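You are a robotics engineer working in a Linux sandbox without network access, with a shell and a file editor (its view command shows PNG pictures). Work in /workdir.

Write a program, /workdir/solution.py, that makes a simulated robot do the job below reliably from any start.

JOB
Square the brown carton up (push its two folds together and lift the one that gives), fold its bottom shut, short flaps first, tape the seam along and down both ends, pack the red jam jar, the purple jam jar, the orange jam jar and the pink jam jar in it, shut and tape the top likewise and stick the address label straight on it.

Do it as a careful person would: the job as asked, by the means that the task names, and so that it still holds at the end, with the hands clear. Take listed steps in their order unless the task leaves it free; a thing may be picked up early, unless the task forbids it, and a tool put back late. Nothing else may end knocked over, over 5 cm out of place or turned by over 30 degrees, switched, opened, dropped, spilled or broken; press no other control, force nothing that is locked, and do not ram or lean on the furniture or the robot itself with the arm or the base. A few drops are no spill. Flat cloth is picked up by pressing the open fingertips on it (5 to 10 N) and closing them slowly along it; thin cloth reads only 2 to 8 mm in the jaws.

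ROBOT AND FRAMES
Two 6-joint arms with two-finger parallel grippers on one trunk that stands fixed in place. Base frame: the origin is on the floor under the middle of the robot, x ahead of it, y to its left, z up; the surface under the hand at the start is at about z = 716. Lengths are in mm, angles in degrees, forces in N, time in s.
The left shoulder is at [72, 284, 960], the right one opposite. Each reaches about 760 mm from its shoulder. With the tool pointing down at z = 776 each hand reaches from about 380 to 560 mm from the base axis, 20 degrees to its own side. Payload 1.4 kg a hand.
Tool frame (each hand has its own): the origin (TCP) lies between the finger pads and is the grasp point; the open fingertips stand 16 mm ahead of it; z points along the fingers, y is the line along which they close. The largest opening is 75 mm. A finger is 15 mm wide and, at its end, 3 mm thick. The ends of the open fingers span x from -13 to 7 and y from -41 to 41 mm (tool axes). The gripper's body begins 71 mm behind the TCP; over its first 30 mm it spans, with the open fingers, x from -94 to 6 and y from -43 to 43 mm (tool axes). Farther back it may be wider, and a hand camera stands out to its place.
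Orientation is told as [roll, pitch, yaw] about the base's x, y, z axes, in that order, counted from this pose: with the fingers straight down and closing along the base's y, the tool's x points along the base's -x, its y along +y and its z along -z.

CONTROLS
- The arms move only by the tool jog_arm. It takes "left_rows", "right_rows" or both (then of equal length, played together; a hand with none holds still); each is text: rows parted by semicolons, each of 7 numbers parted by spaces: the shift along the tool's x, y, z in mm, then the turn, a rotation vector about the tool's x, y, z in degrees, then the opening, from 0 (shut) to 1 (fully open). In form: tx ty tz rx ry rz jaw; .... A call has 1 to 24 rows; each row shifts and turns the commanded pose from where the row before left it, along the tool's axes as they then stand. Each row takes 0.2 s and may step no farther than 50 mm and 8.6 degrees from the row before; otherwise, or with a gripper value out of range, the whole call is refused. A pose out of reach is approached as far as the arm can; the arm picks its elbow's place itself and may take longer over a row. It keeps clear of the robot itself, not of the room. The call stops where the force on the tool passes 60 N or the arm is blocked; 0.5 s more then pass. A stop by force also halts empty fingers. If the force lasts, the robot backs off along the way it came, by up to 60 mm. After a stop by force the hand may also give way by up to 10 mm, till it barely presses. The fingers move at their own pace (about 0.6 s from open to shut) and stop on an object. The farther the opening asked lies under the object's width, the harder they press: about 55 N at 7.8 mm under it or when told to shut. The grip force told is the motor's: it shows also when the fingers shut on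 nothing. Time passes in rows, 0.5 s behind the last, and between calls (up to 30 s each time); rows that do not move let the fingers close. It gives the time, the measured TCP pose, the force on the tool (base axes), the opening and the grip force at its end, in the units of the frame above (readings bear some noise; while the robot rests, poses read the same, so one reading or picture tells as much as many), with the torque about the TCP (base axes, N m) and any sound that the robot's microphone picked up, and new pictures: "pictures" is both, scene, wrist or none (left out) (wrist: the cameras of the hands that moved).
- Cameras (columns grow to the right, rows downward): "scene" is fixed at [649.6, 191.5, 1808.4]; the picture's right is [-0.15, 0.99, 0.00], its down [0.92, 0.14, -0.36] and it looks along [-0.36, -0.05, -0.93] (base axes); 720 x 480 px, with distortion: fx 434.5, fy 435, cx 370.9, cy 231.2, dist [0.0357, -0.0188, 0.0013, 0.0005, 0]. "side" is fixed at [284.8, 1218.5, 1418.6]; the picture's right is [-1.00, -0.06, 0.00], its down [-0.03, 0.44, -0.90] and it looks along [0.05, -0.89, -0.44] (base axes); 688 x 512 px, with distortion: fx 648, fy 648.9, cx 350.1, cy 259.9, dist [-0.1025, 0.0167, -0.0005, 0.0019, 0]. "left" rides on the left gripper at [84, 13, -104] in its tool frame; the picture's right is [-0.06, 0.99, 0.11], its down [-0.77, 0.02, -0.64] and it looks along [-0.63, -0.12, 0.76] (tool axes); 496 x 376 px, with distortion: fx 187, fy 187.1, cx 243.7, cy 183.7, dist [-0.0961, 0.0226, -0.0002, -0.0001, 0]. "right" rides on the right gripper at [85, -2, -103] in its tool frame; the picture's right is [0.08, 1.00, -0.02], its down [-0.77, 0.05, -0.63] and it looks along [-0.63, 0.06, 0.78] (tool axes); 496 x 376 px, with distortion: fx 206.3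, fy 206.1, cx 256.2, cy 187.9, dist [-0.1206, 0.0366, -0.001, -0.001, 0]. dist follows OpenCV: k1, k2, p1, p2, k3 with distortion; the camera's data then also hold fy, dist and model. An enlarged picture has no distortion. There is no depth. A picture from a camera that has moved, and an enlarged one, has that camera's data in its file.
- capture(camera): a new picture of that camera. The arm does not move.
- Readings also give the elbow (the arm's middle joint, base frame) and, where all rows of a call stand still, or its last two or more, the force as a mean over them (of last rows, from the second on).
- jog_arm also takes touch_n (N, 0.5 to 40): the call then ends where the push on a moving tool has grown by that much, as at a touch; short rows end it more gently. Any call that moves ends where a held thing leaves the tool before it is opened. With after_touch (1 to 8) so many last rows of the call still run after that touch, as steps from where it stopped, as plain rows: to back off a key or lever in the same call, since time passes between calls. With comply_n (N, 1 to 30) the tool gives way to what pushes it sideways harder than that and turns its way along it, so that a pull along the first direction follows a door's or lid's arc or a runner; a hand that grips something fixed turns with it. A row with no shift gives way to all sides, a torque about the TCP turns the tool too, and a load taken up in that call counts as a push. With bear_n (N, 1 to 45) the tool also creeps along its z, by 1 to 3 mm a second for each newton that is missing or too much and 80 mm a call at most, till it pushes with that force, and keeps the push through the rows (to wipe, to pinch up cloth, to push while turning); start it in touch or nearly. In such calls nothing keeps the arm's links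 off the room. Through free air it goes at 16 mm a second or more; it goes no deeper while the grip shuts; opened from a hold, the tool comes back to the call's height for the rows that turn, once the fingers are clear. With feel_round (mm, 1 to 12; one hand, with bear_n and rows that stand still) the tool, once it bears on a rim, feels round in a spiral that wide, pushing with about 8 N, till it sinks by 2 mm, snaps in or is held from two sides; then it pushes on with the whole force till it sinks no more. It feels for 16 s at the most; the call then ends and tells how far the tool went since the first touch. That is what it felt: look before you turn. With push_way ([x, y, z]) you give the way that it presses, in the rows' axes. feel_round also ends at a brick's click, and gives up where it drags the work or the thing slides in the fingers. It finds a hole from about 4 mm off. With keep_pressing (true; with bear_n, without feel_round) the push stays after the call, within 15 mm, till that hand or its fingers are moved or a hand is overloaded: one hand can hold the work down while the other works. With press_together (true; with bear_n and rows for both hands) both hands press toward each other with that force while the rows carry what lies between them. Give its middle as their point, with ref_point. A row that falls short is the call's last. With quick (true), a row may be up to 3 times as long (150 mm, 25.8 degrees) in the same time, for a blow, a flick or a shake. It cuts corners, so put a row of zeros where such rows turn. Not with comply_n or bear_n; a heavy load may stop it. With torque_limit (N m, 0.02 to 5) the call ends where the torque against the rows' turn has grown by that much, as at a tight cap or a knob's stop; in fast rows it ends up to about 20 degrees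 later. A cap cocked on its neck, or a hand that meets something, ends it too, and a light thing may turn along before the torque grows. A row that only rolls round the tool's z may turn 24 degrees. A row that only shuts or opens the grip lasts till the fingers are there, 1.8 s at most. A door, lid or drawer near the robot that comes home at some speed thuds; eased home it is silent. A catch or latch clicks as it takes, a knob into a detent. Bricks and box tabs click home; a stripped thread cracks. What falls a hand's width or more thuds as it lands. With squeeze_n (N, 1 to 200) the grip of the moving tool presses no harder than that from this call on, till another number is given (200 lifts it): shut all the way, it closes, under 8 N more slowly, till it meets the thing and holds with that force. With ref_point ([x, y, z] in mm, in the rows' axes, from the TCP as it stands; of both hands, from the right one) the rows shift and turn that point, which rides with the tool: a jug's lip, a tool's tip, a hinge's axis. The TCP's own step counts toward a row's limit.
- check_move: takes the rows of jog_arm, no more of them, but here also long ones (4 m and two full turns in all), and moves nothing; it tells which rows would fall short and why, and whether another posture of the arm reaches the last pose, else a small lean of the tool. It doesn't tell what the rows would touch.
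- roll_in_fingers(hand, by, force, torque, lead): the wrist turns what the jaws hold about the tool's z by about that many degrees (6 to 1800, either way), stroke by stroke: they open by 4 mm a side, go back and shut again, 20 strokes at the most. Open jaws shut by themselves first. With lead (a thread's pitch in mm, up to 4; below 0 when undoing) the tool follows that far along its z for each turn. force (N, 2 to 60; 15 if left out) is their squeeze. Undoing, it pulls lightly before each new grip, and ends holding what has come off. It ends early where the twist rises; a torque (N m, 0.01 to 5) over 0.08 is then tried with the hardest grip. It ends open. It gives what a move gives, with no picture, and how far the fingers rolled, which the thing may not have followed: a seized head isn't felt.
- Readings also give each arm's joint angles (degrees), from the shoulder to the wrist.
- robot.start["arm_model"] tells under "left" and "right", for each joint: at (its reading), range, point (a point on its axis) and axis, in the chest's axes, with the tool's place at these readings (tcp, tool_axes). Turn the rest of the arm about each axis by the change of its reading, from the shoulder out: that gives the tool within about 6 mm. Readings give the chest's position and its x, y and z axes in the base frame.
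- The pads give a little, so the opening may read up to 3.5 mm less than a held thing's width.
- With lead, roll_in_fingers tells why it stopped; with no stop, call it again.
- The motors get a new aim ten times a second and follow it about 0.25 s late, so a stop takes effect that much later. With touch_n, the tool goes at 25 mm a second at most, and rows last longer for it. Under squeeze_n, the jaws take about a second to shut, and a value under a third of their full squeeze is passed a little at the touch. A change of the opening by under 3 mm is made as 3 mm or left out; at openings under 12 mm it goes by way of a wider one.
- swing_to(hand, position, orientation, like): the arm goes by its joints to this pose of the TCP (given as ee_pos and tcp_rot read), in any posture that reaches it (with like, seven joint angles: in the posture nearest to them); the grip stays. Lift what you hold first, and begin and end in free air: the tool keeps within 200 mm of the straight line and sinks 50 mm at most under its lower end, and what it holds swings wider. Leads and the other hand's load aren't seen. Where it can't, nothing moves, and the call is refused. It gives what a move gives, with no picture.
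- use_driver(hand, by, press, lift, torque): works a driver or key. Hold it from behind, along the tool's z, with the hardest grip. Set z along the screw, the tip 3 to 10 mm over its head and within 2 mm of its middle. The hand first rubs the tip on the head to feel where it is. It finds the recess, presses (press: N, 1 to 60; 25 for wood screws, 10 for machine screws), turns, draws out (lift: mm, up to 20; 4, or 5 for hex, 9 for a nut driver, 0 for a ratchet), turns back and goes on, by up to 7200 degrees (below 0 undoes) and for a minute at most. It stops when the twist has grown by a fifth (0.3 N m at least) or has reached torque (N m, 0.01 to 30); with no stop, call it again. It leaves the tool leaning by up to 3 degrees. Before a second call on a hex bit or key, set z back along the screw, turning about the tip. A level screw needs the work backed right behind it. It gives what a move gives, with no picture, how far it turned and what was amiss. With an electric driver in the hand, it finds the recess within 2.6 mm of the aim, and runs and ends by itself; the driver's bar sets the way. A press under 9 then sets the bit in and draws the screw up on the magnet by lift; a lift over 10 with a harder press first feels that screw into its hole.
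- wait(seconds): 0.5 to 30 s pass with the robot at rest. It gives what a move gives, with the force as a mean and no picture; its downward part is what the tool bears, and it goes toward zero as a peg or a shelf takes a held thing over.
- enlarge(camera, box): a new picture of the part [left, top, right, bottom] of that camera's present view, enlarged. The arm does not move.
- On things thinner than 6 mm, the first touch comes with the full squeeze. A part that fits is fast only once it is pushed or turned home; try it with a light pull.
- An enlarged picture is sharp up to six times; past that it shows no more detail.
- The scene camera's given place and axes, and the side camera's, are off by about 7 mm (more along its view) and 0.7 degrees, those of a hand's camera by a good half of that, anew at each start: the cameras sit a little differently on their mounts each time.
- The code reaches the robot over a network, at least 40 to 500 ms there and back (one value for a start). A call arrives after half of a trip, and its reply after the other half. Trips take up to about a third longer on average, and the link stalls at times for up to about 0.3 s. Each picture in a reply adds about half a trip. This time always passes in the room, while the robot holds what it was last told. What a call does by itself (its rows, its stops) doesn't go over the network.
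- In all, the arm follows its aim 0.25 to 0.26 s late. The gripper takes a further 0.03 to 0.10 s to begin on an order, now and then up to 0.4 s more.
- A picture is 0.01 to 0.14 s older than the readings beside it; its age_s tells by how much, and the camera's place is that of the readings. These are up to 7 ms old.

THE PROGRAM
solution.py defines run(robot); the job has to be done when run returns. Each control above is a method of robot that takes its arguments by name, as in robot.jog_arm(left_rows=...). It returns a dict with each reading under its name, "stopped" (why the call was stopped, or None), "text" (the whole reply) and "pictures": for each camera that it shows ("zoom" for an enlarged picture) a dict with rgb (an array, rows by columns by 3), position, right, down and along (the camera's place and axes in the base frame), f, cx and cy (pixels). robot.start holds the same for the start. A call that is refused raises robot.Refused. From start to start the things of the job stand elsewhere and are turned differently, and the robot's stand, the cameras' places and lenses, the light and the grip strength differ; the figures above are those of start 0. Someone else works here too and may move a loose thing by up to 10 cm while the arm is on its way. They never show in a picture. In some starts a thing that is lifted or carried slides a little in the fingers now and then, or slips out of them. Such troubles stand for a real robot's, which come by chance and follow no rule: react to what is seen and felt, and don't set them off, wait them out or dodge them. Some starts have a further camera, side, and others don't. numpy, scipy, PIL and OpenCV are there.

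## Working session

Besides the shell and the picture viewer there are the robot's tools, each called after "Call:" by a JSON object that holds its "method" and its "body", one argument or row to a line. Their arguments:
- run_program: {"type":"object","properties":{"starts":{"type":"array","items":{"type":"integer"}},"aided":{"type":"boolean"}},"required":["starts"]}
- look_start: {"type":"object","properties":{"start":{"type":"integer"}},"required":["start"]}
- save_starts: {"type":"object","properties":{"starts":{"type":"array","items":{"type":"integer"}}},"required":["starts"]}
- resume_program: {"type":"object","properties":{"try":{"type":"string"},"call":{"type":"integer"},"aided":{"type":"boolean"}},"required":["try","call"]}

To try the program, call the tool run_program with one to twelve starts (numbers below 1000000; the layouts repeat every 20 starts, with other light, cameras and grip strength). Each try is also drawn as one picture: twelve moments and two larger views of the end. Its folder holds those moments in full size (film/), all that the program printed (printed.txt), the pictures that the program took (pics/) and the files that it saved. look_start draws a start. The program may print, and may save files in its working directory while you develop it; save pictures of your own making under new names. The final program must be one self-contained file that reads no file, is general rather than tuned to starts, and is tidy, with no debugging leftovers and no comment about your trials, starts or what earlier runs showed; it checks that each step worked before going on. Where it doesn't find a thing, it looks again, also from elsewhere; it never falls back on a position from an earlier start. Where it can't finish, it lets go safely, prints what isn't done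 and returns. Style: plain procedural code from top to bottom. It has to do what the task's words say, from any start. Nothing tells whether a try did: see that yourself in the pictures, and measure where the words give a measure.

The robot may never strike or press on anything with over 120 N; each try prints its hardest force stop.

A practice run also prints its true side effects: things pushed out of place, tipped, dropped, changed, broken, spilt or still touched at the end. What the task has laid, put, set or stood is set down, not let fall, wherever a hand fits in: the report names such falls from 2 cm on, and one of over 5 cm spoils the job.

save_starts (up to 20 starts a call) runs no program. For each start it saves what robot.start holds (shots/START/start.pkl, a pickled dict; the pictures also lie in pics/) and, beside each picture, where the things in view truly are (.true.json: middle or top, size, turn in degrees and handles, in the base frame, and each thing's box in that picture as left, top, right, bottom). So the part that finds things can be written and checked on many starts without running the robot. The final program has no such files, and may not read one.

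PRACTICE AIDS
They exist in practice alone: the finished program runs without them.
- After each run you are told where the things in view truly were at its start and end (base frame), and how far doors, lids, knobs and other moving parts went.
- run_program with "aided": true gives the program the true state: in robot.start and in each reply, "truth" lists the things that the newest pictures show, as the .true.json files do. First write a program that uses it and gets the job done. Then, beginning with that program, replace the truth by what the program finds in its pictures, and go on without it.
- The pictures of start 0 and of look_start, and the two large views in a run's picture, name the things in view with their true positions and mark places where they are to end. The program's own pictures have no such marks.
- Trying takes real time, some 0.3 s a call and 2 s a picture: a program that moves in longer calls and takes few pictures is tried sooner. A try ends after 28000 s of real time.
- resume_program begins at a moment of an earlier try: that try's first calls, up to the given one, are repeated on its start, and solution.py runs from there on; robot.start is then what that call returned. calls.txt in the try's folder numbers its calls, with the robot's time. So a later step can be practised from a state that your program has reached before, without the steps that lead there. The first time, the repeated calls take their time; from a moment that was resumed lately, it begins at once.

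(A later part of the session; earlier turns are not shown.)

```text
truly, at the end (base frame, mm): brown carton middle [356.0, 141.0, 845.0], turned -144.0 degrees; jam jar middle [407.0, -265.0, 759.0], turned -36.0 degrees; brown carton inside top [402.0, 79.0, 887.0], turned -144.0 degrees; jam jar middle [459.0, -202.0, 759.0], turned -87.0 degrees; jam jar middle [336.0, -184.0, 759.0], turned -140.0 degrees; jam jar middle [422.0, -131.0, 759.0], turned 127.0 degrees; address label middle [370.0, 560.0, 796.0], turned -51.0 degrees; brown carton back bottom flap middle [429.0, 41.0, 916.0], turned to 52.1 degrees (shut 90.0, open 0.0); brown carton front bottom flap middle [374.0, 116.0, 916.0], turned to 52.1 degrees (shut 90.0, open 0.0); brown carton left bottom flap middle [453.0, 116.0, 891.0], turned to 87.1 degrees (shut 90.0, open 0.0); brown carton right bottom flap middle [350.0, 41.0, 891.0], turned to 87.1 degrees (shut 90.0, open 0.0); brown carton back wall middle [447.0, 17.0, 845.0], turned to 90.1 degrees (shut 90.0, open 0.0); brown carton left wall middle [484.0, 139.0, 845.0], turned to 89.9 degrees (shut 90.0, open 0.0); brown carton right wall middle [319.0, 19.0, 845.0], turned to 89.9 degrees (shut 90.0, open 0.0); brown carton left top flap middle [484.0, 139.0, 762.0], turned to -0.1 degrees (shut 90.0, open 0.0); brown carton back top flap middle [447.0, 17.0, 758.0], turned to 0.8 degrees (shut 90.0, open 0.0)
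truly, parts that move: soap bar drawer slides from 0 (shut) to 270 (open) mm: 0 at the start, 0 to 0 on the way, 0 at the end; brown carton left wall turns from 90 (shut) to 0 (open) degrees: 2 at the start, 2 to 92.4 on the way, 89.9 at the end; brown carton left bottom flap turns from 90 (shut) to 0 (open) degrees: 0 at the start, -0.2 to 104.3 on the way, 87.1 at the end; brown carton front bottom flap turns from 90 (shut) to 0 (open) degrees: 0 at the start, -0.1 to 90.3 on the way, 52.1 at the end; brown carton left top flap turns from 90 (shut) to 0 (open) degrees: 0 at the start, -0.1 to 0 on the way, -0.1 at the end; brown carton front top flap turns from 90 (shut) to 0 (open) degrees: 0 at the start, 0 to 4.1 on the way, 2 at the end; brown carton back wall turns from 90 (shut) to 0 (open) degrees: 178 at the start, 45 to 178 on the way, 90.1 at the end; brown carton back bottom flap turns from 90 (shut) to 0 (open) degrees: 0 at the start, -80.3 to 90.3 on the way, 52.1 at the end
Could not shut and tape the bottom: the tape gun was not found.
Could not shut and tape the bottom: the tape gun was not found.
Could not shut and tape the bottom: the tape gun was not found.
Could not shut and tape the bottom: the tape gun was not found.
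Could not shut and tape the bottom: the tape gun was not found.
Not done: shut and tape the bottom, turn the carton over, set the carton straight, pack the red jam jar, pack the purple jam jar, pack the orange jam jar, pack the pink jam jar, shut and tape the top, put the tape gun back, lay the label on, press the label down.

start 91: the program ran to its end; ended at 1453 s after 644 calls; force stops 0; side effects: none; picture: runs/098_start91/film.png
truly, at the start (base frame, mm): brown carton middle [348.0, 9.0, 730.0], turned -93.0 degrees; jam jar middle [367.0, -402.0, 765.0], turned 61.0 degrees; brown carton inside top [306.0, 11.0, 807.0], turned -93.0 degrees; jam jar middle [301.0, -464.0, 765.0], turned 128.0 degrees; jam jar middle [327.0, -524.0, 765.0], turned -150.0 degrees; jam jar middle [400.0, -490.0, 765.0], turned -28.0 degrees; address label middle [375.0, 349.0, 803.0], turned -93.0 degrees; label feeder middle [401.0, 348.0, 766.0], turned -93.0 degrees; red tape gun middle [370.0, 208.0, 757.0], turned -20.0 degrees; brown carton right bottom flap middle [256.0, -162.0, 732.0], turned to -0.0 degrees (shut 90.0, open 0.0); jar tray middle [350.0, -479.0, 734.0], turned -149.0 degrees; brown carton back bottom flap middle [253.0, -136.0, 739.0], turned to 0.0 degrees (shut 90.0, open 0.0); brown carton right wall middle [338.0, -166.0, 732.0], turned to 2.0 degrees (shut 90.0, open 0.0); brown carton back wall middle [340.0, -141.0, 739.0], turned to 178.0 degrees (shut 90.0, open 0.0); brown carton right top flap middle [421.0, -170.0, 732.0], turned to -0.0 degrees (shut 90.0, open 0.0); brown carton back top flap middle [426.0, -146.0, 739.0], turned to 0.0 degrees (shut 90.0, open 0.0)
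truly, at the end (base frame, mm): brown carton middle [339.0, 12.0, 778.0], turned 39.0 degrees; jam jar middle [399.0, 9.0, 767.0], turned 23.0 degrees; brown carton inside top [388.0, -48.0, 736.0], turned 39.0 degrees; jam jar middle [444.0, -44.0, 767.0], turned -55.0 degrees; jam jar middle [329.0, -47.0, 767.0], turned 159.0 degrees; jam jar middle [375.0, -104.0, 767.0], turned 101.0 degrees; address label middle [368.0, -21.0, 828.0], turned 129.0 degrees; hand towel middle [155.0, -862.0, 889.0], its own corners [[0.0, -1087.0, 889.0], [299.0, -1088.0, 889.0], [304.0, -645.0, 889.0], [5.0, -644.0, 889.0]], 100% lying open; soap bar drawer middle [186.0, -799.0, 784.0], slid to 0.0 (shut 0.0, open 270.0); jar tray middle [350.0, -479.0, 734.0], turned -149.0 degrees
truly, parts that move: brown carton right bottom flap turns from 90 (shut) to 0 (open) degrees: -0 at the start, -1.6 to 99.8 on the way, 89.7 at the end; brown carton back bottom flap turns from 90 (shut) to 0 (open) degrees: 0 at the start, -65.5 to 90.3 on the way, 90 at the end; brown carton right wall turns from 90 (shut) to 0 (open) degrees: 2 at the start, 2 to 135 on the way, 90.4 at the end; brown carton back wall turns from 90 (shut) to 0 (open) degrees: 178 at the start, 45 to 178 on the way, 89.6 at the end; brown carton right top flap turns from 90 (shut) to 0 (open) degrees: -0 at the start, -1.5 to 102.1 on the way, 89.7 at the end; brown carton back top flap turns from 90 (shut) to 0 (open) degrees: 0 at the start, -0.6 to 90.9 on the way, 89.9 at the end; soap bar drawer slides from 0 (shut) to 270 (open) mm: 0 at the start, 0 to 0 on the way, 0 at the end; brown carton front top flap turns from 90 (shut) to 0 (open) degrees: 0 at the start, 0 to 90.3 on the way, 90 at the end
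The carton is packed, taped and labelled.

start 92: the program ran to its end; ended at 1394 s after 709 calls; force stops 0; side effects: none; picture: runs/098_start92/film.png
truly, at the start (base frame, mm): brown carton middle [437.0, -86.0, 714.0], turned -87.0 degrees; jam jar middle [433.0, -513.0, 749.0], turned -130.0 degrees; brown carton inside top [395.0, -88.0, 791.0], turned -87.0 degrees; jam jar middle [431.0, -449.0, 749.0], turned 111.0 degrees; jam jar middle [372.0, -431.0, 749.0], turned -137.0 degrees; jam jar middle [351.0, -510.0, 749.0], turned 84.0 degrees; address label middle [445.0, 341.0, 787.0], turned -98.0 degrees; label feeder middle [471.0, 337.0, 750.0], turned -98.0 degrees; red tape gun middle [473.0, 167.0, 741.0], turned -3.0 degrees; jar tray middle [390.0, -479.0, 718.0], turned -93.0 degrees; hand towel middle [260.0, -885.0, 873.0], its own corners [[100.0, -1107.0, 873.0], [399.0, -1114.0, 873.0], [413.0, -671.0, 873.0], [114.0, -664.0, 873.0]], 100% lying open; soap bar drawer middle [292.0, -822.0, 768.0], slid to 0.0 (shut 0.0, open 270.0); piston middle [577.0, 376.0, 560.0], turned -94.0 degrees; brown carton right bottom flap middle [364.0, -265.0, 717.0], turned to -0.0 degrees (shut 90.0, open 0.0)
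truly, at the end (base frame, mm): brown carton middle [466.0, -106.0, 762.0], turned -155.0 degrees; jam jar middle [455.0, 16.0, 751.0], turned -135.0 degrees; brown carton inside top [434.0, -36.0, 720.0], turned -155.0 degrees; jam jar middle [487.0, -50.0, 751.0], turned -134.0 degrees; jam jar middle [374.0, -23.0, 751.0], turned 134.0 degrees; jam jar middle [406.0, -89.0, 751.0], turned -160.0 degrees; address label middle [419.0, -12.0, 812.0], turned 114.0 degrees; hand towel middle [260.0, -885.0, 873.0], its own corners [[100.0, -1107.0, 873.0], [399.0, -1114.0, 873.0], [413.0, -671.0, 873.0], [114.0, -664.0, 873.0]], 100% lying open; soap bar drawer middle [292.0, -822.0, 768.0], slid to 0.0 (shut 0.0, open 270.0)
truly, parts that move: soap bar drawer slides from 0 (shut) to 270 (open) mm: 0 at the start, 0 to 0 on the way, 0 at the end; brown carton right bottom flap turns from 90 (shut) to 0 (open) degrees: -0 at the start, -0.4 to 106.9 on the way, 89.7 at the end; brown carton left bottom flap turns from 90 (shut) to 0 (open) degrees: 0 at the start, -3 to 105.2 on the way, 89.7 at the end; brown carton back top flap turns from 90 (shut) to 0 (open) degrees: 0 at the start, -0.9 to 90.3 on the way, 90.1 at the end; brown carton left wall turns from 90 (shut) to 0 (open) degrees: 2 at the start, 2 to 106.6 on the way, 89.1 at the end; brown carton back wall turns from 90 (shut) to 0 (open) degrees: 178 at the start, 45 to 178 on the way, 90.9 at the end; brown carton front bottom flap turns from 90 (shut) to 0 (open) degrees: 0 at the start, -0.8 to 90.3 on the way, 90 at the end; brown carton back bottom flap turns from 90 (shut) to 0 (open) degrees: 0 at the start, -71.4 to 90.3 on the way, 90 at the end
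Could not turn the carton over: the carton has not turned over.
The carton is packed, taped and labelled.

start 54: the program ran to its end; ended at 1170 s after 647 calls; force stops 0; side effects: none; picture: runs/098_start54/film.png
truly, at the start (base frame, mm): brown carton middle [450.0, 0.0, 717.0], turned -75.0 degrees; jam jar middle [528.0, -445.0, 753.0], turned 168.0 degrees; brown carton inside top [409.0, -10.0, 794.0], turned -75.0 degrees; jam jar middle [460.0, -366.0, 753.0], turned -82.0 degrees; jam jar middle [366.0, -404.0, 753.0], turned -10.0 degrees; jam jar middle [414.0, -466.0, 753.0], turned -165.0 degrees; address label middle [540.0, 400.0, 790.0], turned -119.0 degrees; label feeder middle [563.0, 387.0, 753.0], turned -119.0 degrees; red tape gun middle [476.0, 210.0, 744.0], turned 16.0 degrees; brown carton back bottom flap middle [404.0, -167.0, 726.0], turned to 0.0 degrees (shut 90.0, open 0.0); brown carton right bottom flap middle [414.0, -190.0, 720.0], turned to -0.0 degrees (shut 90.0, open 0.0); brown carton back wall middle [488.0, -145.0, 726.0], turned to 178.0 degrees (shut 90.0, open 0.0); brown carton right wall middle [494.0, -169.0, 720.0], turned to 2.0 degrees (shut 90.0, open 0.0); jar tray middle [447.0, -422.0, 721.0], turned -161.0 degrees; brown carton front bottom flap middle [366.0, -22.0, 717.0], turned to 0.0 degrees (shut 90.0, open 0.0); brown carton left bottom flap middle [364.0, 4.0, 723.0], turned to 0.0 degrees (shut 90.0, open 0.0)
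truly, at the end (base frame, mm): brown carton middle [490.0, -87.0, 765.0], turned -148.0 degrees; jam jar middle [474.0, 32.0, 755.0], turned 49.0 degrees; brown carton inside top [450.0, -22.0, 723.0], turned -148.0 degrees; jam jar middle [507.0, -29.0, 755.0], turned 41.0 degrees; jam jar middle [395.0, -16.0, 755.0], turned -44.0 degrees; jam jar middle [432.0, -74.0, 755.0], turned -42.0 degrees; address label middle [436.0, 0.0, 817.0], turned 121.0 degrees; hand towel middle [360.0, -872.0, 876.0], its own corners [[221.0, -1107.0, 876.0], [519.0, -1088.0, 876.0], [495.0, -646.0, 876.0], [196.0, -665.0, 876.0]], 100% lying open; soap bar drawer middle [387.0, -807.0, 771.0], slid to 0.0 (shut 0.0, open 270.0)
truly, parts that move: brown carton back bottom flap turns from 90 (shut) to 0 (open) degrees: 0 at the start, -79.2 to 90.3 on the way, 90 at the end; brown carton right bottom flap turns from 90 (shut) to 0 (open) degrees: -0 at the start, -0.1 to 100.2 on the way, 89.7 at the end; brown carton back wall turns from 90 (shut) to 0 (open) degrees: 178 at the start, 45 to 178 on the way, 89.7 at the end; brown carton right wall turns from 90 (shut) to 0 (open) degrees: 2 at the start, 2 to 135 on the way, 90.3 at the end; brown carton front bottom flap turns from 90 (shut) to 0 (open) degrees: 0 at the start, -0.1 to 90.3 on the way, 90 at the end; brown carton left bottom flap turns from 90 (shut) to 0 (open) degrees: 0 at the start, -3.1 to 98.6 on the way, 89.7 at the end; soap bar drawer slides from 0 (shut) to 270 (open) mm: 0 at the start, 0 to 0 on the way, 0 at the end; brown carton left wall turns from 90 (shut) to 0 (open) degrees: 2 at the start, 2 to 106.8 on the way, 90.3 at the end
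The carton is packed, taped and labelled.

start 97: the program ran to its end; ended at 1115 s after 639 calls; force stops 0; side effects: none; picture: runs/098_start97/film.png
truly, at the start (base frame, mm): brown carton middle [413.0, -35.0, 726.0], turned -88.0 degrees; jam jar middle [502.0, -402.0, 765.0], turned 76.0 degrees; brown carton inside top [371.0, -36.0, 803.0], turned -88.0 degrees; jam jar middle [463.0, -479.0, 765.0], turned 95.0 degrees; jam jar middle [534.0, -498.0, 765.0], turned -80.0 degrees; jam jar middle [436.0, -386.0, 765.0], turned 14.0 degrees; address label middle [367.0, 360.0, 799.0], turned -115.0 degrees; label feeder middle [390.0, 349.0, 762.0], turned -115.0 degrees; hand towel middle [302.0, -889.0, 885.0], its own corners [[166.0, -1126.0, 885.0], [464.0, -1102.0, 885.0], [433.0, -661.0, 885.0], [135.0, -684.0, 885.0]], 100% lying open; soap bar drawer middle [328.0, -824.0, 780.0], slid to 0.0 (shut 0.0, open 270.0); red tape gun middle [424.0, 184.0, 753.0], turned 2.0 degrees; jar tray middle [482.0, -444.0, 730.0], turned -171.0 degrees; brown carton left bottom flap middle [330.0, -13.0, 732.0], turned to 0.0 degrees (shut 90.0, open 0.0)
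truly, at the end (base frame, mm): brown carton middle [463.0, -110.0, 774.0], turned -149.0 degrees; jam jar middle [444.0, 7.0, 767.0], turned 16.0 degrees; brown carton inside top [424.0, -44.0, 732.0], turned -149.0 degrees; jam jar middle [480.0, -50.0, 767.0], turned -144.0 degrees; jam jar middle [365.0, -36.0, 767.0], turned 135.0 degrees; jam jar middle [402.0, -97.0, 767.0], turned 134.0 degrees; address label middle [413.0, -17.0, 824.0], turned 121.0 degrees; hand towel middle [302.0, -889.0, 885.0], its own corners [[166.0, -1126.0, 885.0], [464.0, -1102.0, 885.0], [433.0, -661.0, 885.0], [135.0, -684.0, 885.0]], 100% lying open; soap bar drawer middle [328.0, -824.0, 780.0], slid to 0.0 (shut 0.0, open 270.0)
truly, parts that move: soap bar drawer slides from 0 (shut) to 270 (open) mm: 0 at the start, 0 to 0 on the way, 0 at the end; brown carton left bottom flap turns from 90 (shut) to 0 (open) degrees: 0 at the start, -3 to 98.4 on the way, 89.7 at the end; brown carton back bottom flap turns from 90 (shut) to 0 (open) degrees: 0 at the start, -74.2 to 90.3 on the way, 90 at the end; brown carton back wall turns from 90 (shut) to 0 (open) degrees: 178 at the start, 45 to 178 on the way, 89.1 at the end; brown carton back top flap turns from 90 (shut) to 0 (open) degrees: 0 at the start, -1.3 to 90.3 on the way, 90.1 at the end; brown carton left wall turns from 90 (shut) to 0 (open) degrees: 2 at the start, 2 to 135 on the way, 90.9 at the end; brown carton left top flap turns from 90 (shut) to 0 (open) degrees: 0 at the start, -2.8 to 100 on the way, 89.8 at the end; brown carton right bottom flap turns from 90 (shut) to 0 (open) degrees: -0 at the start, -0.2 to 100 on the way, 89.7 at the end
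The carton is packed, taped and labelled.

start 98: the program ran to its end; ended at 1219 s after 676 calls; force stops 0; side effects: none; picture: runs/098_start98/film.png
truly, at the start (base frame, mm): brown carton middle [428.0, 98.0, 715.0], turned -111.0 degrees; jam jar middle [416.0, -338.0, 752.0], turned -123.0 degrees; brown carton inside top [389.0, 114.0, 792.0], turned -111.0 degrees; jam jar middle [388.0, -271.0, 752.0], turned -77.0 degrees; jam jar middle [461.0, -255.0, 752.0], turned -79.0 degrees; jam jar middle [513.0, -317.0, 752.0], turned -17.0 degrees; address label middle [495.0, 429.0, 789.0], turned -59.0 degrees; jar tray middle [438.0, -301.0, 720.0], turned -67.0 degrees; brown carton right top flap middle [441.0, -95.0, 718.0], turned to -0.0 degrees (shut 90.0, open 0.0); brown carton right wall middle [364.0, -65.0, 718.0], turned to 2.0 degrees (shut 90.0, open 0.0); brown carton back top flap middle [454.0, -73.0, 724.0], turned to 0.0 degrees (shut 90.0, open 0.0); brown carton back wall middle [374.0, -41.0, 724.0], turned to 178.0 degrees (shut 90.0, open 0.0); brown carton right bottom flap middle [288.0, -35.0, 718.0], turned to -0.0 degrees (shut 90.0, open 0.0); brown carton back bottom flap middle [293.0, -10.0, 724.0], turned to 0.0 degrees (shut 90.0, open 0.0); red tape gun middle [420.0, 277.0, 742.0], turned 2.0 degrees; label feeder middle [517.0, 443.0, 751.0], turned -59.0 degrees
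truly, at the end (base frame, mm): brown carton middle [459.0, -104.0, 763.0], turned -148.0 degrees; jam jar middle [447.0, 6.0, 754.0], turned -158.0 degrees; brown carton inside top [418.0, -39.0, 721.0], turned -148.0 degrees; jam jar middle [483.0, -53.0, 754.0], turned 44.0 degrees; jam jar middle [360.0, -33.0, 754.0], turned -125.0 degrees; jam jar middle [398.0, -95.0, 754.0], turned 106.0 degrees; address label middle [403.0, -8.0, 814.0], turned -58.0 degrees; hand towel middle [301.0, -788.0, 874.0], its own corners [[158.0, -1021.0, 874.0], [457.0, -1006.0, 874.0], [439.0, -564.0, 874.0], [140.0, -578.0, 874.0]], 100% lying open; soap bar drawer middle [329.0, -723.0, 769.0], slid to 0.0 (shut 0.0, open 270.0)
truly, parts that move: brown carton right top flap turns from 90 (shut) to 0 (open) degrees: -0 at the start, -2.4 to 100.8 on the way, 89.8 at the end; brown carton right wall turns from 90 (shut) to 0 (open) degrees: 2 at the start, 2 to 135 on the way, 90.3 at the end; brown carton back top flap turns from 90 (shut) to 0 (open) degrees: 0 at the start, -2 to 90.3 on the way, 90.1 at the end; brown carton back wall turns from 90 (shut) to 0 (open) degrees: 178 at the start, 45 to 178 on the way, 89.7 at the end; brown carton right bottom flap turns from 90 (shut) to 0 (open) degrees: -0 at the start, -0 to 100.6 on the way, 89.7 at the end; brown carton back bottom flap turns from 90 (shut) to 0 (open) degrees: 0 at the start, -75.7 to 90.3 on the way, 90 at the end; soap bar drawer slides from 0 (shut) to 270 (open) mm: 0 at the start, 0 to 0 on the way, 0 at the end; moth block drawer slides from 0 (shut) to 270 (open) mm: 0 at the start, 0 to 0 on the way, 0 at the end
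The carton is packed, taped and labelled.

start 67: the program ran to its end; ended at 604 s after 343 calls; force stops 0; side effects: none; picture: runs/098_start67/film.png
truly, at the start (base frame, mm): brown carton middle [425.0, -54.0, 725.0], turned -115.0 degrees; jam jar middle [414.0, -411.0, 763.0], turned 178.0 degrees; brown carton inside top [387.0, -36.0, 802.0], turned -115.0 degrees; jam jar middle [430.0, -516.0, 763.0], turned -149.0 degrees; jam jar middle [326.0, -513.0, 763.0], turned 113.0 degrees; jam jar middle [331.0, -434.0, 763.0], turned -36.0 degrees; address label middle [481.0, 346.0, 799.0], turned -104.0 degrees; hand towel middle [174.0, -869.0, 884.0], its own corners [[5.0, -1082.0, 884.0], [303.0, -1104.0, 884.0], [338.0, -663.0, 884.0], [40.0, -641.0, 884.0]], 100% lying open; soap bar drawer middle [210.0, -808.0, 779.0], slid to 0.0 (shut 0.0, open 270.0); label feeder middle [506.0, 340.0, 761.0], turned -104.0 degrees; red tape gun middle [456.0, 195.0, 752.0], turned -5.0 degrees; jar tray middle [375.0, -462.0, 729.0], turned 176.0 degrees; brown carton left bottom flap middle [361.0, 4.0, 732.0], turned to 0.0 degrees (shut 90.0, open 0.0); brown carton front bottom flap middle [347.0, -17.0, 725.0], turned to 0.0 degrees (shut 90.0, open 0.0); moth block drawer middle [532.0, -845.0, 779.0], slid to 0.0 (shut 0.0, open 270.0)
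truly, at the end (base frame, mm): brown carton middle [470.0, -105.0, 847.0], turned 31.0 degrees; jam jar middle [414.0, -411.0, 763.0], turned 178.0 degrees; brown carton inside top [430.0, -40.0, 889.0], turned 31.0 degrees; jam jar middle [430.0, -516.0, 763.0], turned -149.0 degrees; jam jar middle [326.0, -513.0, 763.0], turned 113.0 degrees; jam jar middle [331.0, -434.0, 763.0], turned -36.0 degrees; address label middle [481.0, 346.0, 799.0], turned -104.0 degrees; brown carton left bottom flap middle [370.0, -79.0, 922.0], turned to 37.2 degrees (shut 90.0, open 0.0); brown carton right bottom flap middle [492.0, 2.0, 907.0], turned to 65.8 degrees (shut 90.0, open 0.0); brown carton back bottom flap middle [392.0, 52.0, 927.0], turned to -34.8 degrees (shut 90.0, open 0.0); brown carton front bottom flap middle [471.0, -106.0, 934.0], turned to -1.3 degrees (shut 90.0, open 0.0); brown carton right wall middle [524.0, 17.0, 847.0], turned to 84.3 degrees (shut 90.0, open 0.0); brown carton left wall middle [350.0, -89.0, 847.0], turned to 84.3 degrees (shut 90.0, open 0.0); brown carton back wall middle [403.0, 33.0, 847.0], turned to 95.7 degrees (shut 90.0, open 0.0); brown carton right top flap middle [523.0, 16.0, 765.0], turned to 1.2 degrees (shut 90.0, open 0.0); brown carton left top flap middle [350.0, -89.0, 765.0], turned to 0.4 degrees (shut 90.0, open 0.0)
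truly, parts that move: soap bar drawer slides from 0 (shut) to 270 (open) mm: 0 at the start, 0 to 0 on the way, 0 at the end; brown carton left bottom flap turns from 90 (shut) to 0 (open) degrees: 0 at the start, -3 to 94.9 on the way, 37.2 at the end; brown carton front bottom flap turns from 90 (shut) to 0 (open) degrees: 0 at the start, -2.3 to 5.3 on the way, -1.3 at the end; moth block drawer slides from 0 (shut) to 270 (open) mm: 0 at the start, 0 to 0 on the way, 0 at the end; brown carton right top flap turns from 90 (shut) to 0 (open) degrees: -0 at the start, -0 to 1.2 on the way, 1.2 at the end; brown carton back top flap turns from 90 (shut) to 0 (open) degrees: 0 at the start, -0.1 to 18.7 on the way, 6.1 at the end; brown carton right wall turns from 90 (shut) to 0 (open) degrees: 2 at the start, 2 to 135 on the way, 84.3 at the end; brown carton left wall turns from 90 (shut) to 0 (open) degrees: 2 at the start, 2 to 106.6 on the way, 84.3 at the end
Could not shut and tape the bottom: the long flap has slipped from the finger.
Could not shut and tape the bottom: the flap was missed.
Could not shut and tape the bottom: the flap was missed.
Could not shut and tape the bottom: the flap was missed.
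Could not shut and tape the bottom: the flap was missed.
Not done: shut and tape the bottom, turn the carton over, set the carton straight, pack the red jam jar, pack the purple jam jar, pack the orange jam jar, pack the pink jam jar, shut and tape the top, put the tape gun back, lay the label on, press the label down.

start 85: the program ran to its end; ended at 1369 s after 667 calls; force stops 0; side effects: none; picture: runs/098_start85/film.png
truly, at the start (base frame, mm): brown carton middle [459.0, 174.0, 725.0], turned -98.0 degrees; jam jar middle [581.0, -218.0, 764.0], turned -60.0 degrees; brown carton inside top [417.0, 180.0, 802.0], turned -98.0 degrees; jam jar middle [536.0, -168.0, 764.0], turned -53.0 degrees; jam jar middle [513.0, -286.0, 764.0], turned 50.0 degrees; jam jar middle [462.0, -207.0, 764.0], turned 3.0 degrees; address label middle [463.0, 517.0, 799.0], turned -89.0 degrees; brown carton left bottom flap middle [381.0, 211.0, 732.0], turned to 0.0 degrees (shut 90.0, open 0.0); brown carton front bottom flap middle [373.0, 186.0, 725.0], turned to 0.0 degrees (shut 90.0, open 0.0); brown carton left wall middle [462.0, 199.0, 732.0], turned to 2.0 degrees (shut 90.0, open 0.0); brown carton back bottom flap middle [352.0, 38.0, 735.0], turned to 0.0 degrees (shut 90.0, open 0.0); hand towel middle [322.0, -706.0, 884.0], its own corners [[182.0, -941.0, 885.0], [480.0, -922.0, 885.0], [457.0, -480.0, 885.0], [158.0, -499.0, 885.0]], 100% lying open; soap bar drawer middle [349.0, -641.0, 779.0], slid to 0.0 (shut 0.0, open 270.0); brown carton back wall middle [437.0, 26.0, 735.0], turned to 178.0 degrees (shut 90.0, open 0.0); brown carton right bottom flap middle [352.0, 13.0, 728.0], turned to -0.0 degrees (shut 90.0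, open 0.0); brown carton left top flap middle [544.0, 187.0, 732.0], turned to 0.0 degrees (shut 90.0, open 0.0)
truly, at the end (base frame, mm): brown carton middle [380.0, 72.0, 774.0], turned 32.0 degrees; jam jar middle [437.0, 61.0, 766.0], turned 123.0 degrees; brown carton inside top [421.0, 7.0, 731.0], turned 32.0 degrees; jam jar middle [475.0, 1.0, 766.0], turned -3.0 degrees; jam jar middle [361.0, 12.0, 766.0], turned -7.0 degrees; jam jar middle [399.0, -45.0, 766.0], turned 125.0 degrees; address label middle [402.0, 32.0, 824.0], turned 122.0 degrees; hand towel middle [322.0, -706.0, 884.0], its own corners [[182.0, -941.0, 885.0], [480.0, -922.0, 885.0], [457.0, -480.0, 885.0], [158.0, -499.0, 885.0]], 100% lying open; soap bar drawer middle [349.0, -641.0, 779.0], slid to 0.0 (shut 0.0, open 270.0)
truly, parts that move: brown carton left bottom flap turns from 90 (shut) to 0 (open) degrees: 0 at the start, -0.1 to 98.6 on the way, 89.7 at the end; brown carton front bottom flap turns from 90 (shut) to 0 (open) degrees: 0 at the start, -0.1 to 90.3 on the way, 90 at the end; brown carton left wall turns from 90 (shut) to 0 (open) degrees: 2 at the start, 2 to 92.5 on the way, 90.2 at the end; brown carton back bottom flap turns from 90 (shut) to 0 (open) degrees: 0 at the start, -78.1 to 90.3 on the way, 90 at the end; soap bar drawer slides from 0 (shut) to 270 (open) mm: 0 at the start, 0 to 0 on the way, 0 at the end; brown carton back wall turns from 90 (shut) to 0 (open) degrees: 178 at the start, 45 to 178 on the way, 89.8 at the end; brown carton right bottom flap turns from 90 (shut) to 0 (open) degrees: -0 at the start, -2.1 to 97.7 on the way, 89.7 at the end; brown carton left top flap turns from 90 (shut) to 0 (open) degrees: 0 at the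 start, -4.3 to 100.7 on the way, 89.8 at the end
The carton is packed, taped and labelled.

start 89: the program ran to its end; ended at 1184 s after 657 calls; force stops 0; side effects: none; picture: runs/098_start89/film.png
truly, at the start (base frame, mm): jam jar middle [501.0, -255.0, 749.0], turned 113.0 degrees; brown carton inside top [389.0, 76.0, 789.0], turned -81.0 degrees; jam jar middle [495.0, -349.0, 749.0], turned -33.0 degrees; jam jar middle [587.0, -347.0, 749.0], turned -159.0 degrees; jam jar middle [579.0, -269.0, 749.0], turned -139.0 degrees; address label middle [482.0, 434.0, 785.0], turned -71.0 degrees; brown carton left bottom flap middle [345.0, 94.0, 718.0], turned to 0.0 degrees (shut 90.0, open 0.0); brown carton left wall middle [427.0, 107.0, 718.0], turned to 2.0 degrees (shut 90.0, open 0.0); brown carton front bottom flap middle [346.0, 69.0, 712.0], turned to 0.0 degrees (shut 90.0, open 0.0); brown carton left top flap middle [508.0, 120.0, 718.0], turned to 0.0 degrees (shut 90.0, open 0.0); brown carton front top flap middle [516.0, 96.0, 712.0], turned to 0.0 degrees (shut 90.0, open 0.0); red tape gun middle [477.0, 273.0, 739.0], turned 7.0 degrees; brown carton right bottom flap middle [377.0, -104.0, 715.0], turned to -0.0 degrees (shut 90.0, open 0.0); brown carton back bottom flap middle [369.0, -79.0, 721.0], turned to 0.0 degrees (shut 90.0, open 0.0); brown carton back wall middle [454.0, -66.0, 721.0], turned to 178.0 degrees (shut 90.0, open 0.0); brown carton right wall middle [458.0, -91.0, 715.0], turned to 2.0 degrees (shut 90.0, open 0.0)
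truly, at the end (base frame, mm): brown carton middle [393.0, 61.0, 760.0], turned 26.0 degrees; jam jar middle [454.0, 44.0, 751.0], turned 49.0 degrees; brown carton inside top [427.0, -8.0, 718.0], turned 26.0 degrees; jam jar middle [487.0, -18.0, 751.0], turned 83.0 degrees; jam jar middle [370.0, 9.0, 751.0], turned 30.0 degrees; jam jar middle [404.0, -59.0, 751.0], turned 85.0 degrees; address label middle [418.0, 14.0, 810.0], turned 116.0 degrees; hand towel middle [373.0, -804.0, 871.0], its own corners [[241.0, -1042.0, 871.0], [538.0, -1014.0, 871.0], [501.0, -574.0, 871.0], [203.0, -602.0, 871.0]], 100% lying open; soap bar drawer middle [398.0, -738.0, 766.0], slid to 0.0 (shut 0.0, open 270.0)
truly, parts that move: brown carton left bottom flap turns from 90 (shut) to 0 (open) degrees: 0 at the start, -0.4 to 102.9 on the way, 89.7 at the end; brown carton left wall turns from 90 (shut) to 0 (open) degrees: 2 at the start, 2 to 135 on the way, 88.4 at the end; brown carton front bottom flap turns from 90 (shut) to 0 (open) degrees: 0 at the start, -0.1 to 90.3 on the way, 90 at the end; brown carton left top flap turns from 90 (shut) to 0 (open) degrees: 0 at the start, -2.9 to 100.9 on the way, 89.8 at the end; brown carton front top flap turns from 90 (shut) to 0 (open) degrees: 0 at the start, 0 to 90.3 on the way, 90.1 at the end; brown carton right bottom flap turns from 90 (shut) to 0 (open) degrees: -0 at the start, -1.7 to 101.3 on the way, 89.7 at the end; brown carton back bottom flap turns from 90 (shut) to 0 (open) degrees: 0 at the start, -80.4 to 90.3 on the way, 90 at the end; brown carton back wall turns from 90 (shut) to 0 (open) degrees: 178 at the start, 45 to 178 on the way, 91.6 at the end
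The carton is packed, taped and labelled.
```

```bash
cd /workdir && ls && wc -l src/*.py && ls runs | tail -30
```

```text
__pycache__
dev
mk
out
pics
runs
shots
solution.py
src
start0
v
   202 src/a_arm.py
   331 src/b_motion.py
   427 src/c_vision.py
   154 src/d_survey.py
   140 src/e_plan.py
   173 src/f_square.py
   388 src/g_fold.py
   193 src/h_tape.py
   103 src/i_pack.py
   124 src/j_label.py
   101 src/k_job.py
  2336 total
092_start78
092_start80
093_start100
093_start62
093_start64
093_start65
093_start67
093_start69
093_start75
093_start76
093_start79
093_start81
093_start83
093_start93
094_start83
095_start83
096_start83
097_start100
098_start54
098_start67
098_start83
098_start85
098_start86
098_start88
098_start89
098_start90
098_start91
098_start92
098_start97
098_start98
```

```bash
cd /workdir && cat src/k_job.py && cat src/d_survey.py
```

```text
# ---------------------------------------------------------------- the job

def look_round(robot):
    """Finds all things, and chooses where the carton is to stand and the gun to lie in the meantime."""
    get_to_know_arms(robot)
    take_stock(robot)
    note_carton(S["carton"])
    S["spot"], most = work_spot()
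    log("spot", fm(S["spot"]), round(most))  #DEV
    S["park"], most = gun_park()
    log("park", fm(S["park"]), round(most))  #DEV
    S["gun's home"] = S["gun"]


def ready_gun(robot):
    """Lays the gun out of the work's way, and so that it can be taken for taping."""
    take_gun(robot, False)
    lay_gun(robot, False, S["park"])


def shut_and_tape(robot):
    tried = S["failures"] > 0
    if tried:
        see_flaps(robot)
    set_right(robot)
    if (tried or flap([LEFT, RIGHT]).max() > 4) and flap([FAR, NEAR]).min() < 8 and flap([LEFT, RIGHT]).min() > -20:
        spread_long_flaps(robot)
    fold_flaps(robot)
    tape_seam(robot)
    if not is_shut(robot):
        raise Trouble("the flaps are not shut")


def return_gun(robot):
    home = S["gun's home"]
    take_gun(robot, False)
    lay_gun(robot, False, home + min(short_of_room(home), 35) * X)
    see_gun(robot)
    log("gun back", fm(S["gun"] - home))  #DEV
    if norm((S["gun"] - home)[:2]) > 45 or abs(wrap(S["gun"][2] - home[2])) > 20:
        raise Trouble("the tape gun is not back in its place")


def clear_hand(robot, hand):
    """Eases the hands off what they press on. Then one of them puts back what it carries and draws away."""
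    move(robot, *[(*pose(one), None) for one in HANDS], or_less=True)
    if S["load"][hand][1].any() and opening(hand) < 8:
        let_loose(hand)
    if hand in S["taken"]:
        work(robot, ROOM, [hold(hand, fingertip(hand) + 60 * UP, pose(hand)[1])], or_less=True)
        reach(robot, ROOM, shifted(S["taken"][hand], 40 * UP), step=22)
        work(robot, ROOM, S["taken"][hand], step=8, or_less=True)
        let_loose(hand)
    free = [hold(hand, fingertip(hand), pose(hand)[1], min(opening(hand) / 75 + 0.25, 1.0))]
    work(robot, ROOM, free, free, free, *[shifted(free, from_beam(hand) + rise * UP, 30) for rise in (40, 100)], or_less=True)


def let_go(robot):
    for hand in sorted(HANDS, key=lambda hand: hand in S["taken"]):
        for _ in range(2):
            try:
                clear_hand(robot, hand)
                break
            except (Trouble, robot.Refused) as trouble:
                print("The %s hand could not be cleared: %s." % (hand, trouble))


STEPS = [("find the things", look_round),
         ("lay the tape gun ready", ready_gun),
         ("square the carton up", square_up),
         ("stand the carton up", stand_up),
         ("shut and tape the bottom", shut_and_tape),
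         ("turn the carton over", turn_over),
         ("set the carton straight", set_right),
         *[("pack the %s jam jar" % colour, lambda robot, colour=colour: pack_jar(robot, colour)) for colour in JAMS],
         ("shut and tape the top", shut_and_tape),
         ("put the tape gun back", return_gun),
         ("lay the label on", lay_label),
         ("press the label down", press_label)]


def run(robot):
    robot = begin(robot)  #DEV
    wake(robot)
    for k, (name, step) in enumerate(STEPS):
        log("=====", k, name, round(time.time() - DEV["t0"]))  #DEV
        for failures in range(5):
            S["failures"] = failures
            try:
                step(robot)
                break
            except (Trouble, robot.Refused) as trouble:
                print("Could not %s: %s." % (name, trouble))
                log("TROUBLE", trouble, where(trouble))  #DEV
                let_go(robot)
        else:
            return print("Not done: %s." % ", ".join(name for name, _ in STEPS[k:]))
    print("The carton is packed, taped and labelled.")
    log("===== ALL DONE", round(time.time() - DEV["t0"]))  #DEV


# ---------------------------------------------------------------- getting to know the arms

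def survey_postures(robot, hand, points, steepness, distance, count):
    """Postures far apart from each other, on the hand's own side, from which its camera sees some points."""
    view, side = look(robot, hand), 1 if hand == "left" else -1
    q = np.random.default_rng(1).uniform((-60, -15, 40, -78, 25, -112), (60, 85, 165, 78, 155, 112), (30000, 6))
    spheres = balls(hand, q)
    q = q[(room(spheres, hand).min(axis=0) > 40) & ((side * spheres[..., 1] - spheres[..., 3]).min(axis=1) > 45)]
    p, R = forward(hand, view["arms"][hand][0])
    eye, A = R.T @ (view["eye"] - p), R.T @ view["axes"]
    sights = []
    for p, R, spheres in zip(*forward(hand, q), balls(hand, q)):
        trial = dict(view, eye=p + R @ eye, axes=R @ A, balls=spheres[:16])
        away = trial["eye"] - points.mean(axis=0)
        steep = unit(away)[2]
        sights.append(in_sight(trial, points).mean() - 3 * abs(steep - np.clip(steep, *steepness)) - max(0, norm(away) - distance) / 300)
    q = q[np.array(sights) >= min(0.78, np.sort(sights)[-60])]
    scaled, chosen = q / vec(25, 25, 30, 40, 35, 70), [0]
    for _ in range(count):
        chosen.append(norm(scaled[:, None] - scaled[chosen]).min(axis=1).argmax())
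    return sorted(q[chosen[1:]], key=lambda one: one[5])


def sighting(view):
    """The flat carton's pose in a camera's own axes, with the weights that its six numbers deserve, or None."""
    doubt = np.r_[30, 30, 30, 5, 5, 5, np.zeros(9)]
    numbers, cover, share = fit([develop(view)], brown, upper_face, S["carton"], doubt, (60, 30, 15, 8, 4, 4))
    log("sight", view["n"], view["camera"], fm((numbers - S["carton"])[:6], 1), fm(np.sqrt(np.diag(cover)), 1), "%.2f" % share)  #DEV
    if share < 0.6:
        return None
    A, arm = carton_axes(numbers), np.radians(numbers[PLACE] - view["eye"])
    spin, wobble = np.eye(6), np.eye(6)
    spin[3:, 3:], wobble[:3, 3:] = A[:, [2, 0, 1]], np.cross(arm, np.eye(3))
    cover = 2 * spin @ cover @ spin.T + wobble * vec(0.7, 0.7, 0.7, 0.15, 0.15, 0.15) ** 2 @ wobble.T * (view["camera"] in HANDS)
    return view, (numbers[PLACE] - view["eye"]) @ view["axes"], view["axes"].T @ A, np.linalg.inv(np.linalg.cholesky(cover))


def calibrate(views):
    """Finds the arms' and the cameras' errors that make all pictures agree on the flat carton. Gives the pictures that do."""
    sightings = [found for found in map(sighting, views) if found]
    # For each arm: the joints' offsets, the base's shift and tilt, the camera's shift and turn. Then the scene camera's, and the hand cameras' scale.
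    usual = np.r_[np.tile(np.r_[0, 0.25, 0.3, np.zeros(7), -0.7, np.zeros(6)], 2), np.zeros(6), 1.008]
    spread = np.r_[np.tile(np.repeat([0.5, 2.2, 20, 0.3, 3, 0.25], [3, 3, 3, 2, 3, 3]), 2), 4, 4, 10, 0.45, 0.45, 0.45, 0.01]

    def misses(x):
        parts = [(x[4:] - usual) / spread]
        S["carton"][:4], S["mount"]["scene"] = x[:4], x[38:44]
        for hand, arm in zip(HANDS, x[4:38].reshape(2, -1)):
            S["offsets"][hand], S["mount"][hand] = arm[:6], arm[11:]
            S["base"][hand] = BASE[hand] + arm[6:9], from_rotvec(vec(*arm[9:11], 0))
            ahead = BASE[hand] + vec(280, 0, -100)
            parts.append((forward(hand, joints(hand, *rectified(hand, ahead, DOWN_POSE)) + arm[:6])[0] - ahead - 3 * UP) / 4)
        for view, place, A, weights in sightings:
            eye, C = camera_pose(view)
            parts.append(weights @ np.r_[eye + C @ place * x[44] ** (view["camera"] in HANDS) - x[:3], rotvec(C @ A @ about(2, -x[3]))])
        return np.concatenate(parts)

    solved = least_squares(misses, np.r_[S["carton"][:4], usual], loss="soft_l1", f_scale=2.0, ftol=1e-4, x_scale=np.r_[5, 5, 5, 1, spread])
    left_over = norm(misses(solved.x)[len(usual) + 6:].reshape(-1, 6))
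    S["table"] = S["carton"][2] - CARD / 2
    log("calib", fm(S["carton"][:4], 1), fm(left_over), "scale %.3f" % solved.x[44], *[fm(a, 1) for a in solved.x[4:38].reshape(2, -1)])  #DEV
    return [view for (view, *_), miss in zip(sightings, left_over) if miss < 8]


def overview(robot, hands=HANDS):
    """A picture of the whole table, with the arms out of the way."""
    swing(robot, **{hand: aside(hand) for hand in hands})
    S["scene"] = look(robot, "scene")
    return S["scene"]


def watching(hand, point, aside=0.0):
    """A waypoint from which a hand's camera, held high and some degrees to the side, looks toward a place."""
    way = about(2, aside) @ unit((point - BASE[hand]) * (1, 1, 0))
    place = vec(*(BASE[hand] + 270 * way)[:2], S["table"] + 290)
    return tip(hand, place, lean(way, 22, about(2, -1.5 * aside) @ -way))


def look_down(robot, hand, point):
    swing(robot, **{hand: watching(hand, point)})
    return look(robot, hand)


def search(robot, name, finder, hand, view=None):
    """What a finder gives: from the picture at hand, else with a hand out of the way, else from that hand's camera."""
    side = 1 if hand == "left" else -1
    for take in (lambda: view or look(robot, "scene"), lambda: overview(robot, [hand]),
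                 lambda: look_down(robot, hand, vec(450, 150 * side, 0)), lambda: look_down(robot, hand, vec(450, 450 * side, 0))):
        found = finder(robot, take())
        if found is not None:
            return found
    raise Trouble("the %s was not found" % name)


def get_to_know_arms(robot):
    """Looks at the flat carton from many postures, which shows the arms' and cameras' errors and the table's height."""
    S["things"] = {"low things": [(vec(500, 0, 700), np.eye(3), vec(500, 900, 130))], "placard": [(vec(900, 0, 700), np.eye(3), vec(320, 900, 320))],
                   "bench": [(vec(300, -900, 700), np.eye(3), vec(600, 440, 200))]}
    grip(robot, 0.0, 0.0)
    for _ in range(3):
        S["carton"] = search(robot, "carton", lambda _, view: find_flat_carton(view), "left", overview(robot))
        middle = S["carton"][PLACE] + 75 * carton_axes(S["carton"])[:, 0]
        views = [look(robot, "scene", middle, 260)]
        angles = np.arange(0, 360, 15)
        rim = np.column_stack([np.clip(250 * cos(angles), -180, 180), np.clip(180 * sin(angles), -130, 130), 0 * angles])
        for pair in zip(*[survey_postures(robot, hand, middle + rim @ carton_axes(S["carton"]).T, (0.55, 1), 480, 12) for hand in HANDS]):
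            swing(robot, *[(*forward(hand, q), 0.0) for hand, q in zip(HANDS, pair)])
            S["reading"] = robot.wait(seconds=0.5)
            views += [look(robot, hand) for hand in HANDS]
        calibrate(views)
        good = calibrate(views)
        tints = {camera: [view["tint"] for view in good if view["camera"] == camera] for camera in S["mount"]}
        if tints["scene"] and min(len(tints[hand]) for hand in HANDS) >= 8:
            S["tint"] = {camera: np.median(seen, axis=0) for camera, seen in tints.items()}
            return
    raise Trouble("the pictures of the carton do not agree")


def find_jars(robot, view, count):
    """The lids of the jars that are still to be packed; their size tells their height."""
    tray = lying(S["tray"], 40)[0]
    near = look(robot, "scene", tray, 210) if view["camera"] == "scene" else view
    height, (middle, A) = 74, carton_frame()
    for _ in range(2):
        lids = [lid for lid in find_lids(near, tray, 210, height) if box_gap(lid[None], middle, A, HALF_BULK) > -35][:count]
        if len(lids) < count:
            return None
        height = TRAY_FLOOR + JAR_SHAPE * np.mean(lids, axis=0)[3]
    return lids


def jar_boxes(lids):
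    return [(lid[:3] - UP * 37, about(2, yaw), vec(27, 12, 37)) for lid in lids for yaw in (0, 45, 90, 135)]


def see_jars(robot, view, count):
    S["tray"] = search(robot, "tray", find_tray, "right", view)
    lids = search(robot, "set of jars", lambda robot, view: find_jars(robot, view, count), "right", view)
    S["things"].update(tray=tray_boxes(S["tray"]), jars=jar_boxes(lids))
    return lids


def take_stock(robot):
    """Finds all things on the table."""
    view = overview(robot)
    S["on table"] = find_table(view)
    S["gun"] = search(robot, "tape gun", find_gun, "left", view)
    S["label"] = search(robot, "label", find_label, "left", view)
    see_jars(robot, view, 4)
    S["things"] = {"gun": gun_boxes(S["gun"]), "feeder": feeder_boxes(S["label"]), "tray": S["things"]["tray"], "jars": S["things"]["jars"]}
    known = covered(view, joined(carton_slabs(S["carton"]), *[slab(*box) for boxes in S["things"].values() for box in boxes]), 10)
    S["things"].update(placard=find_placard(view, known), cloth=find_cloth(view), bench=find_bench())
```

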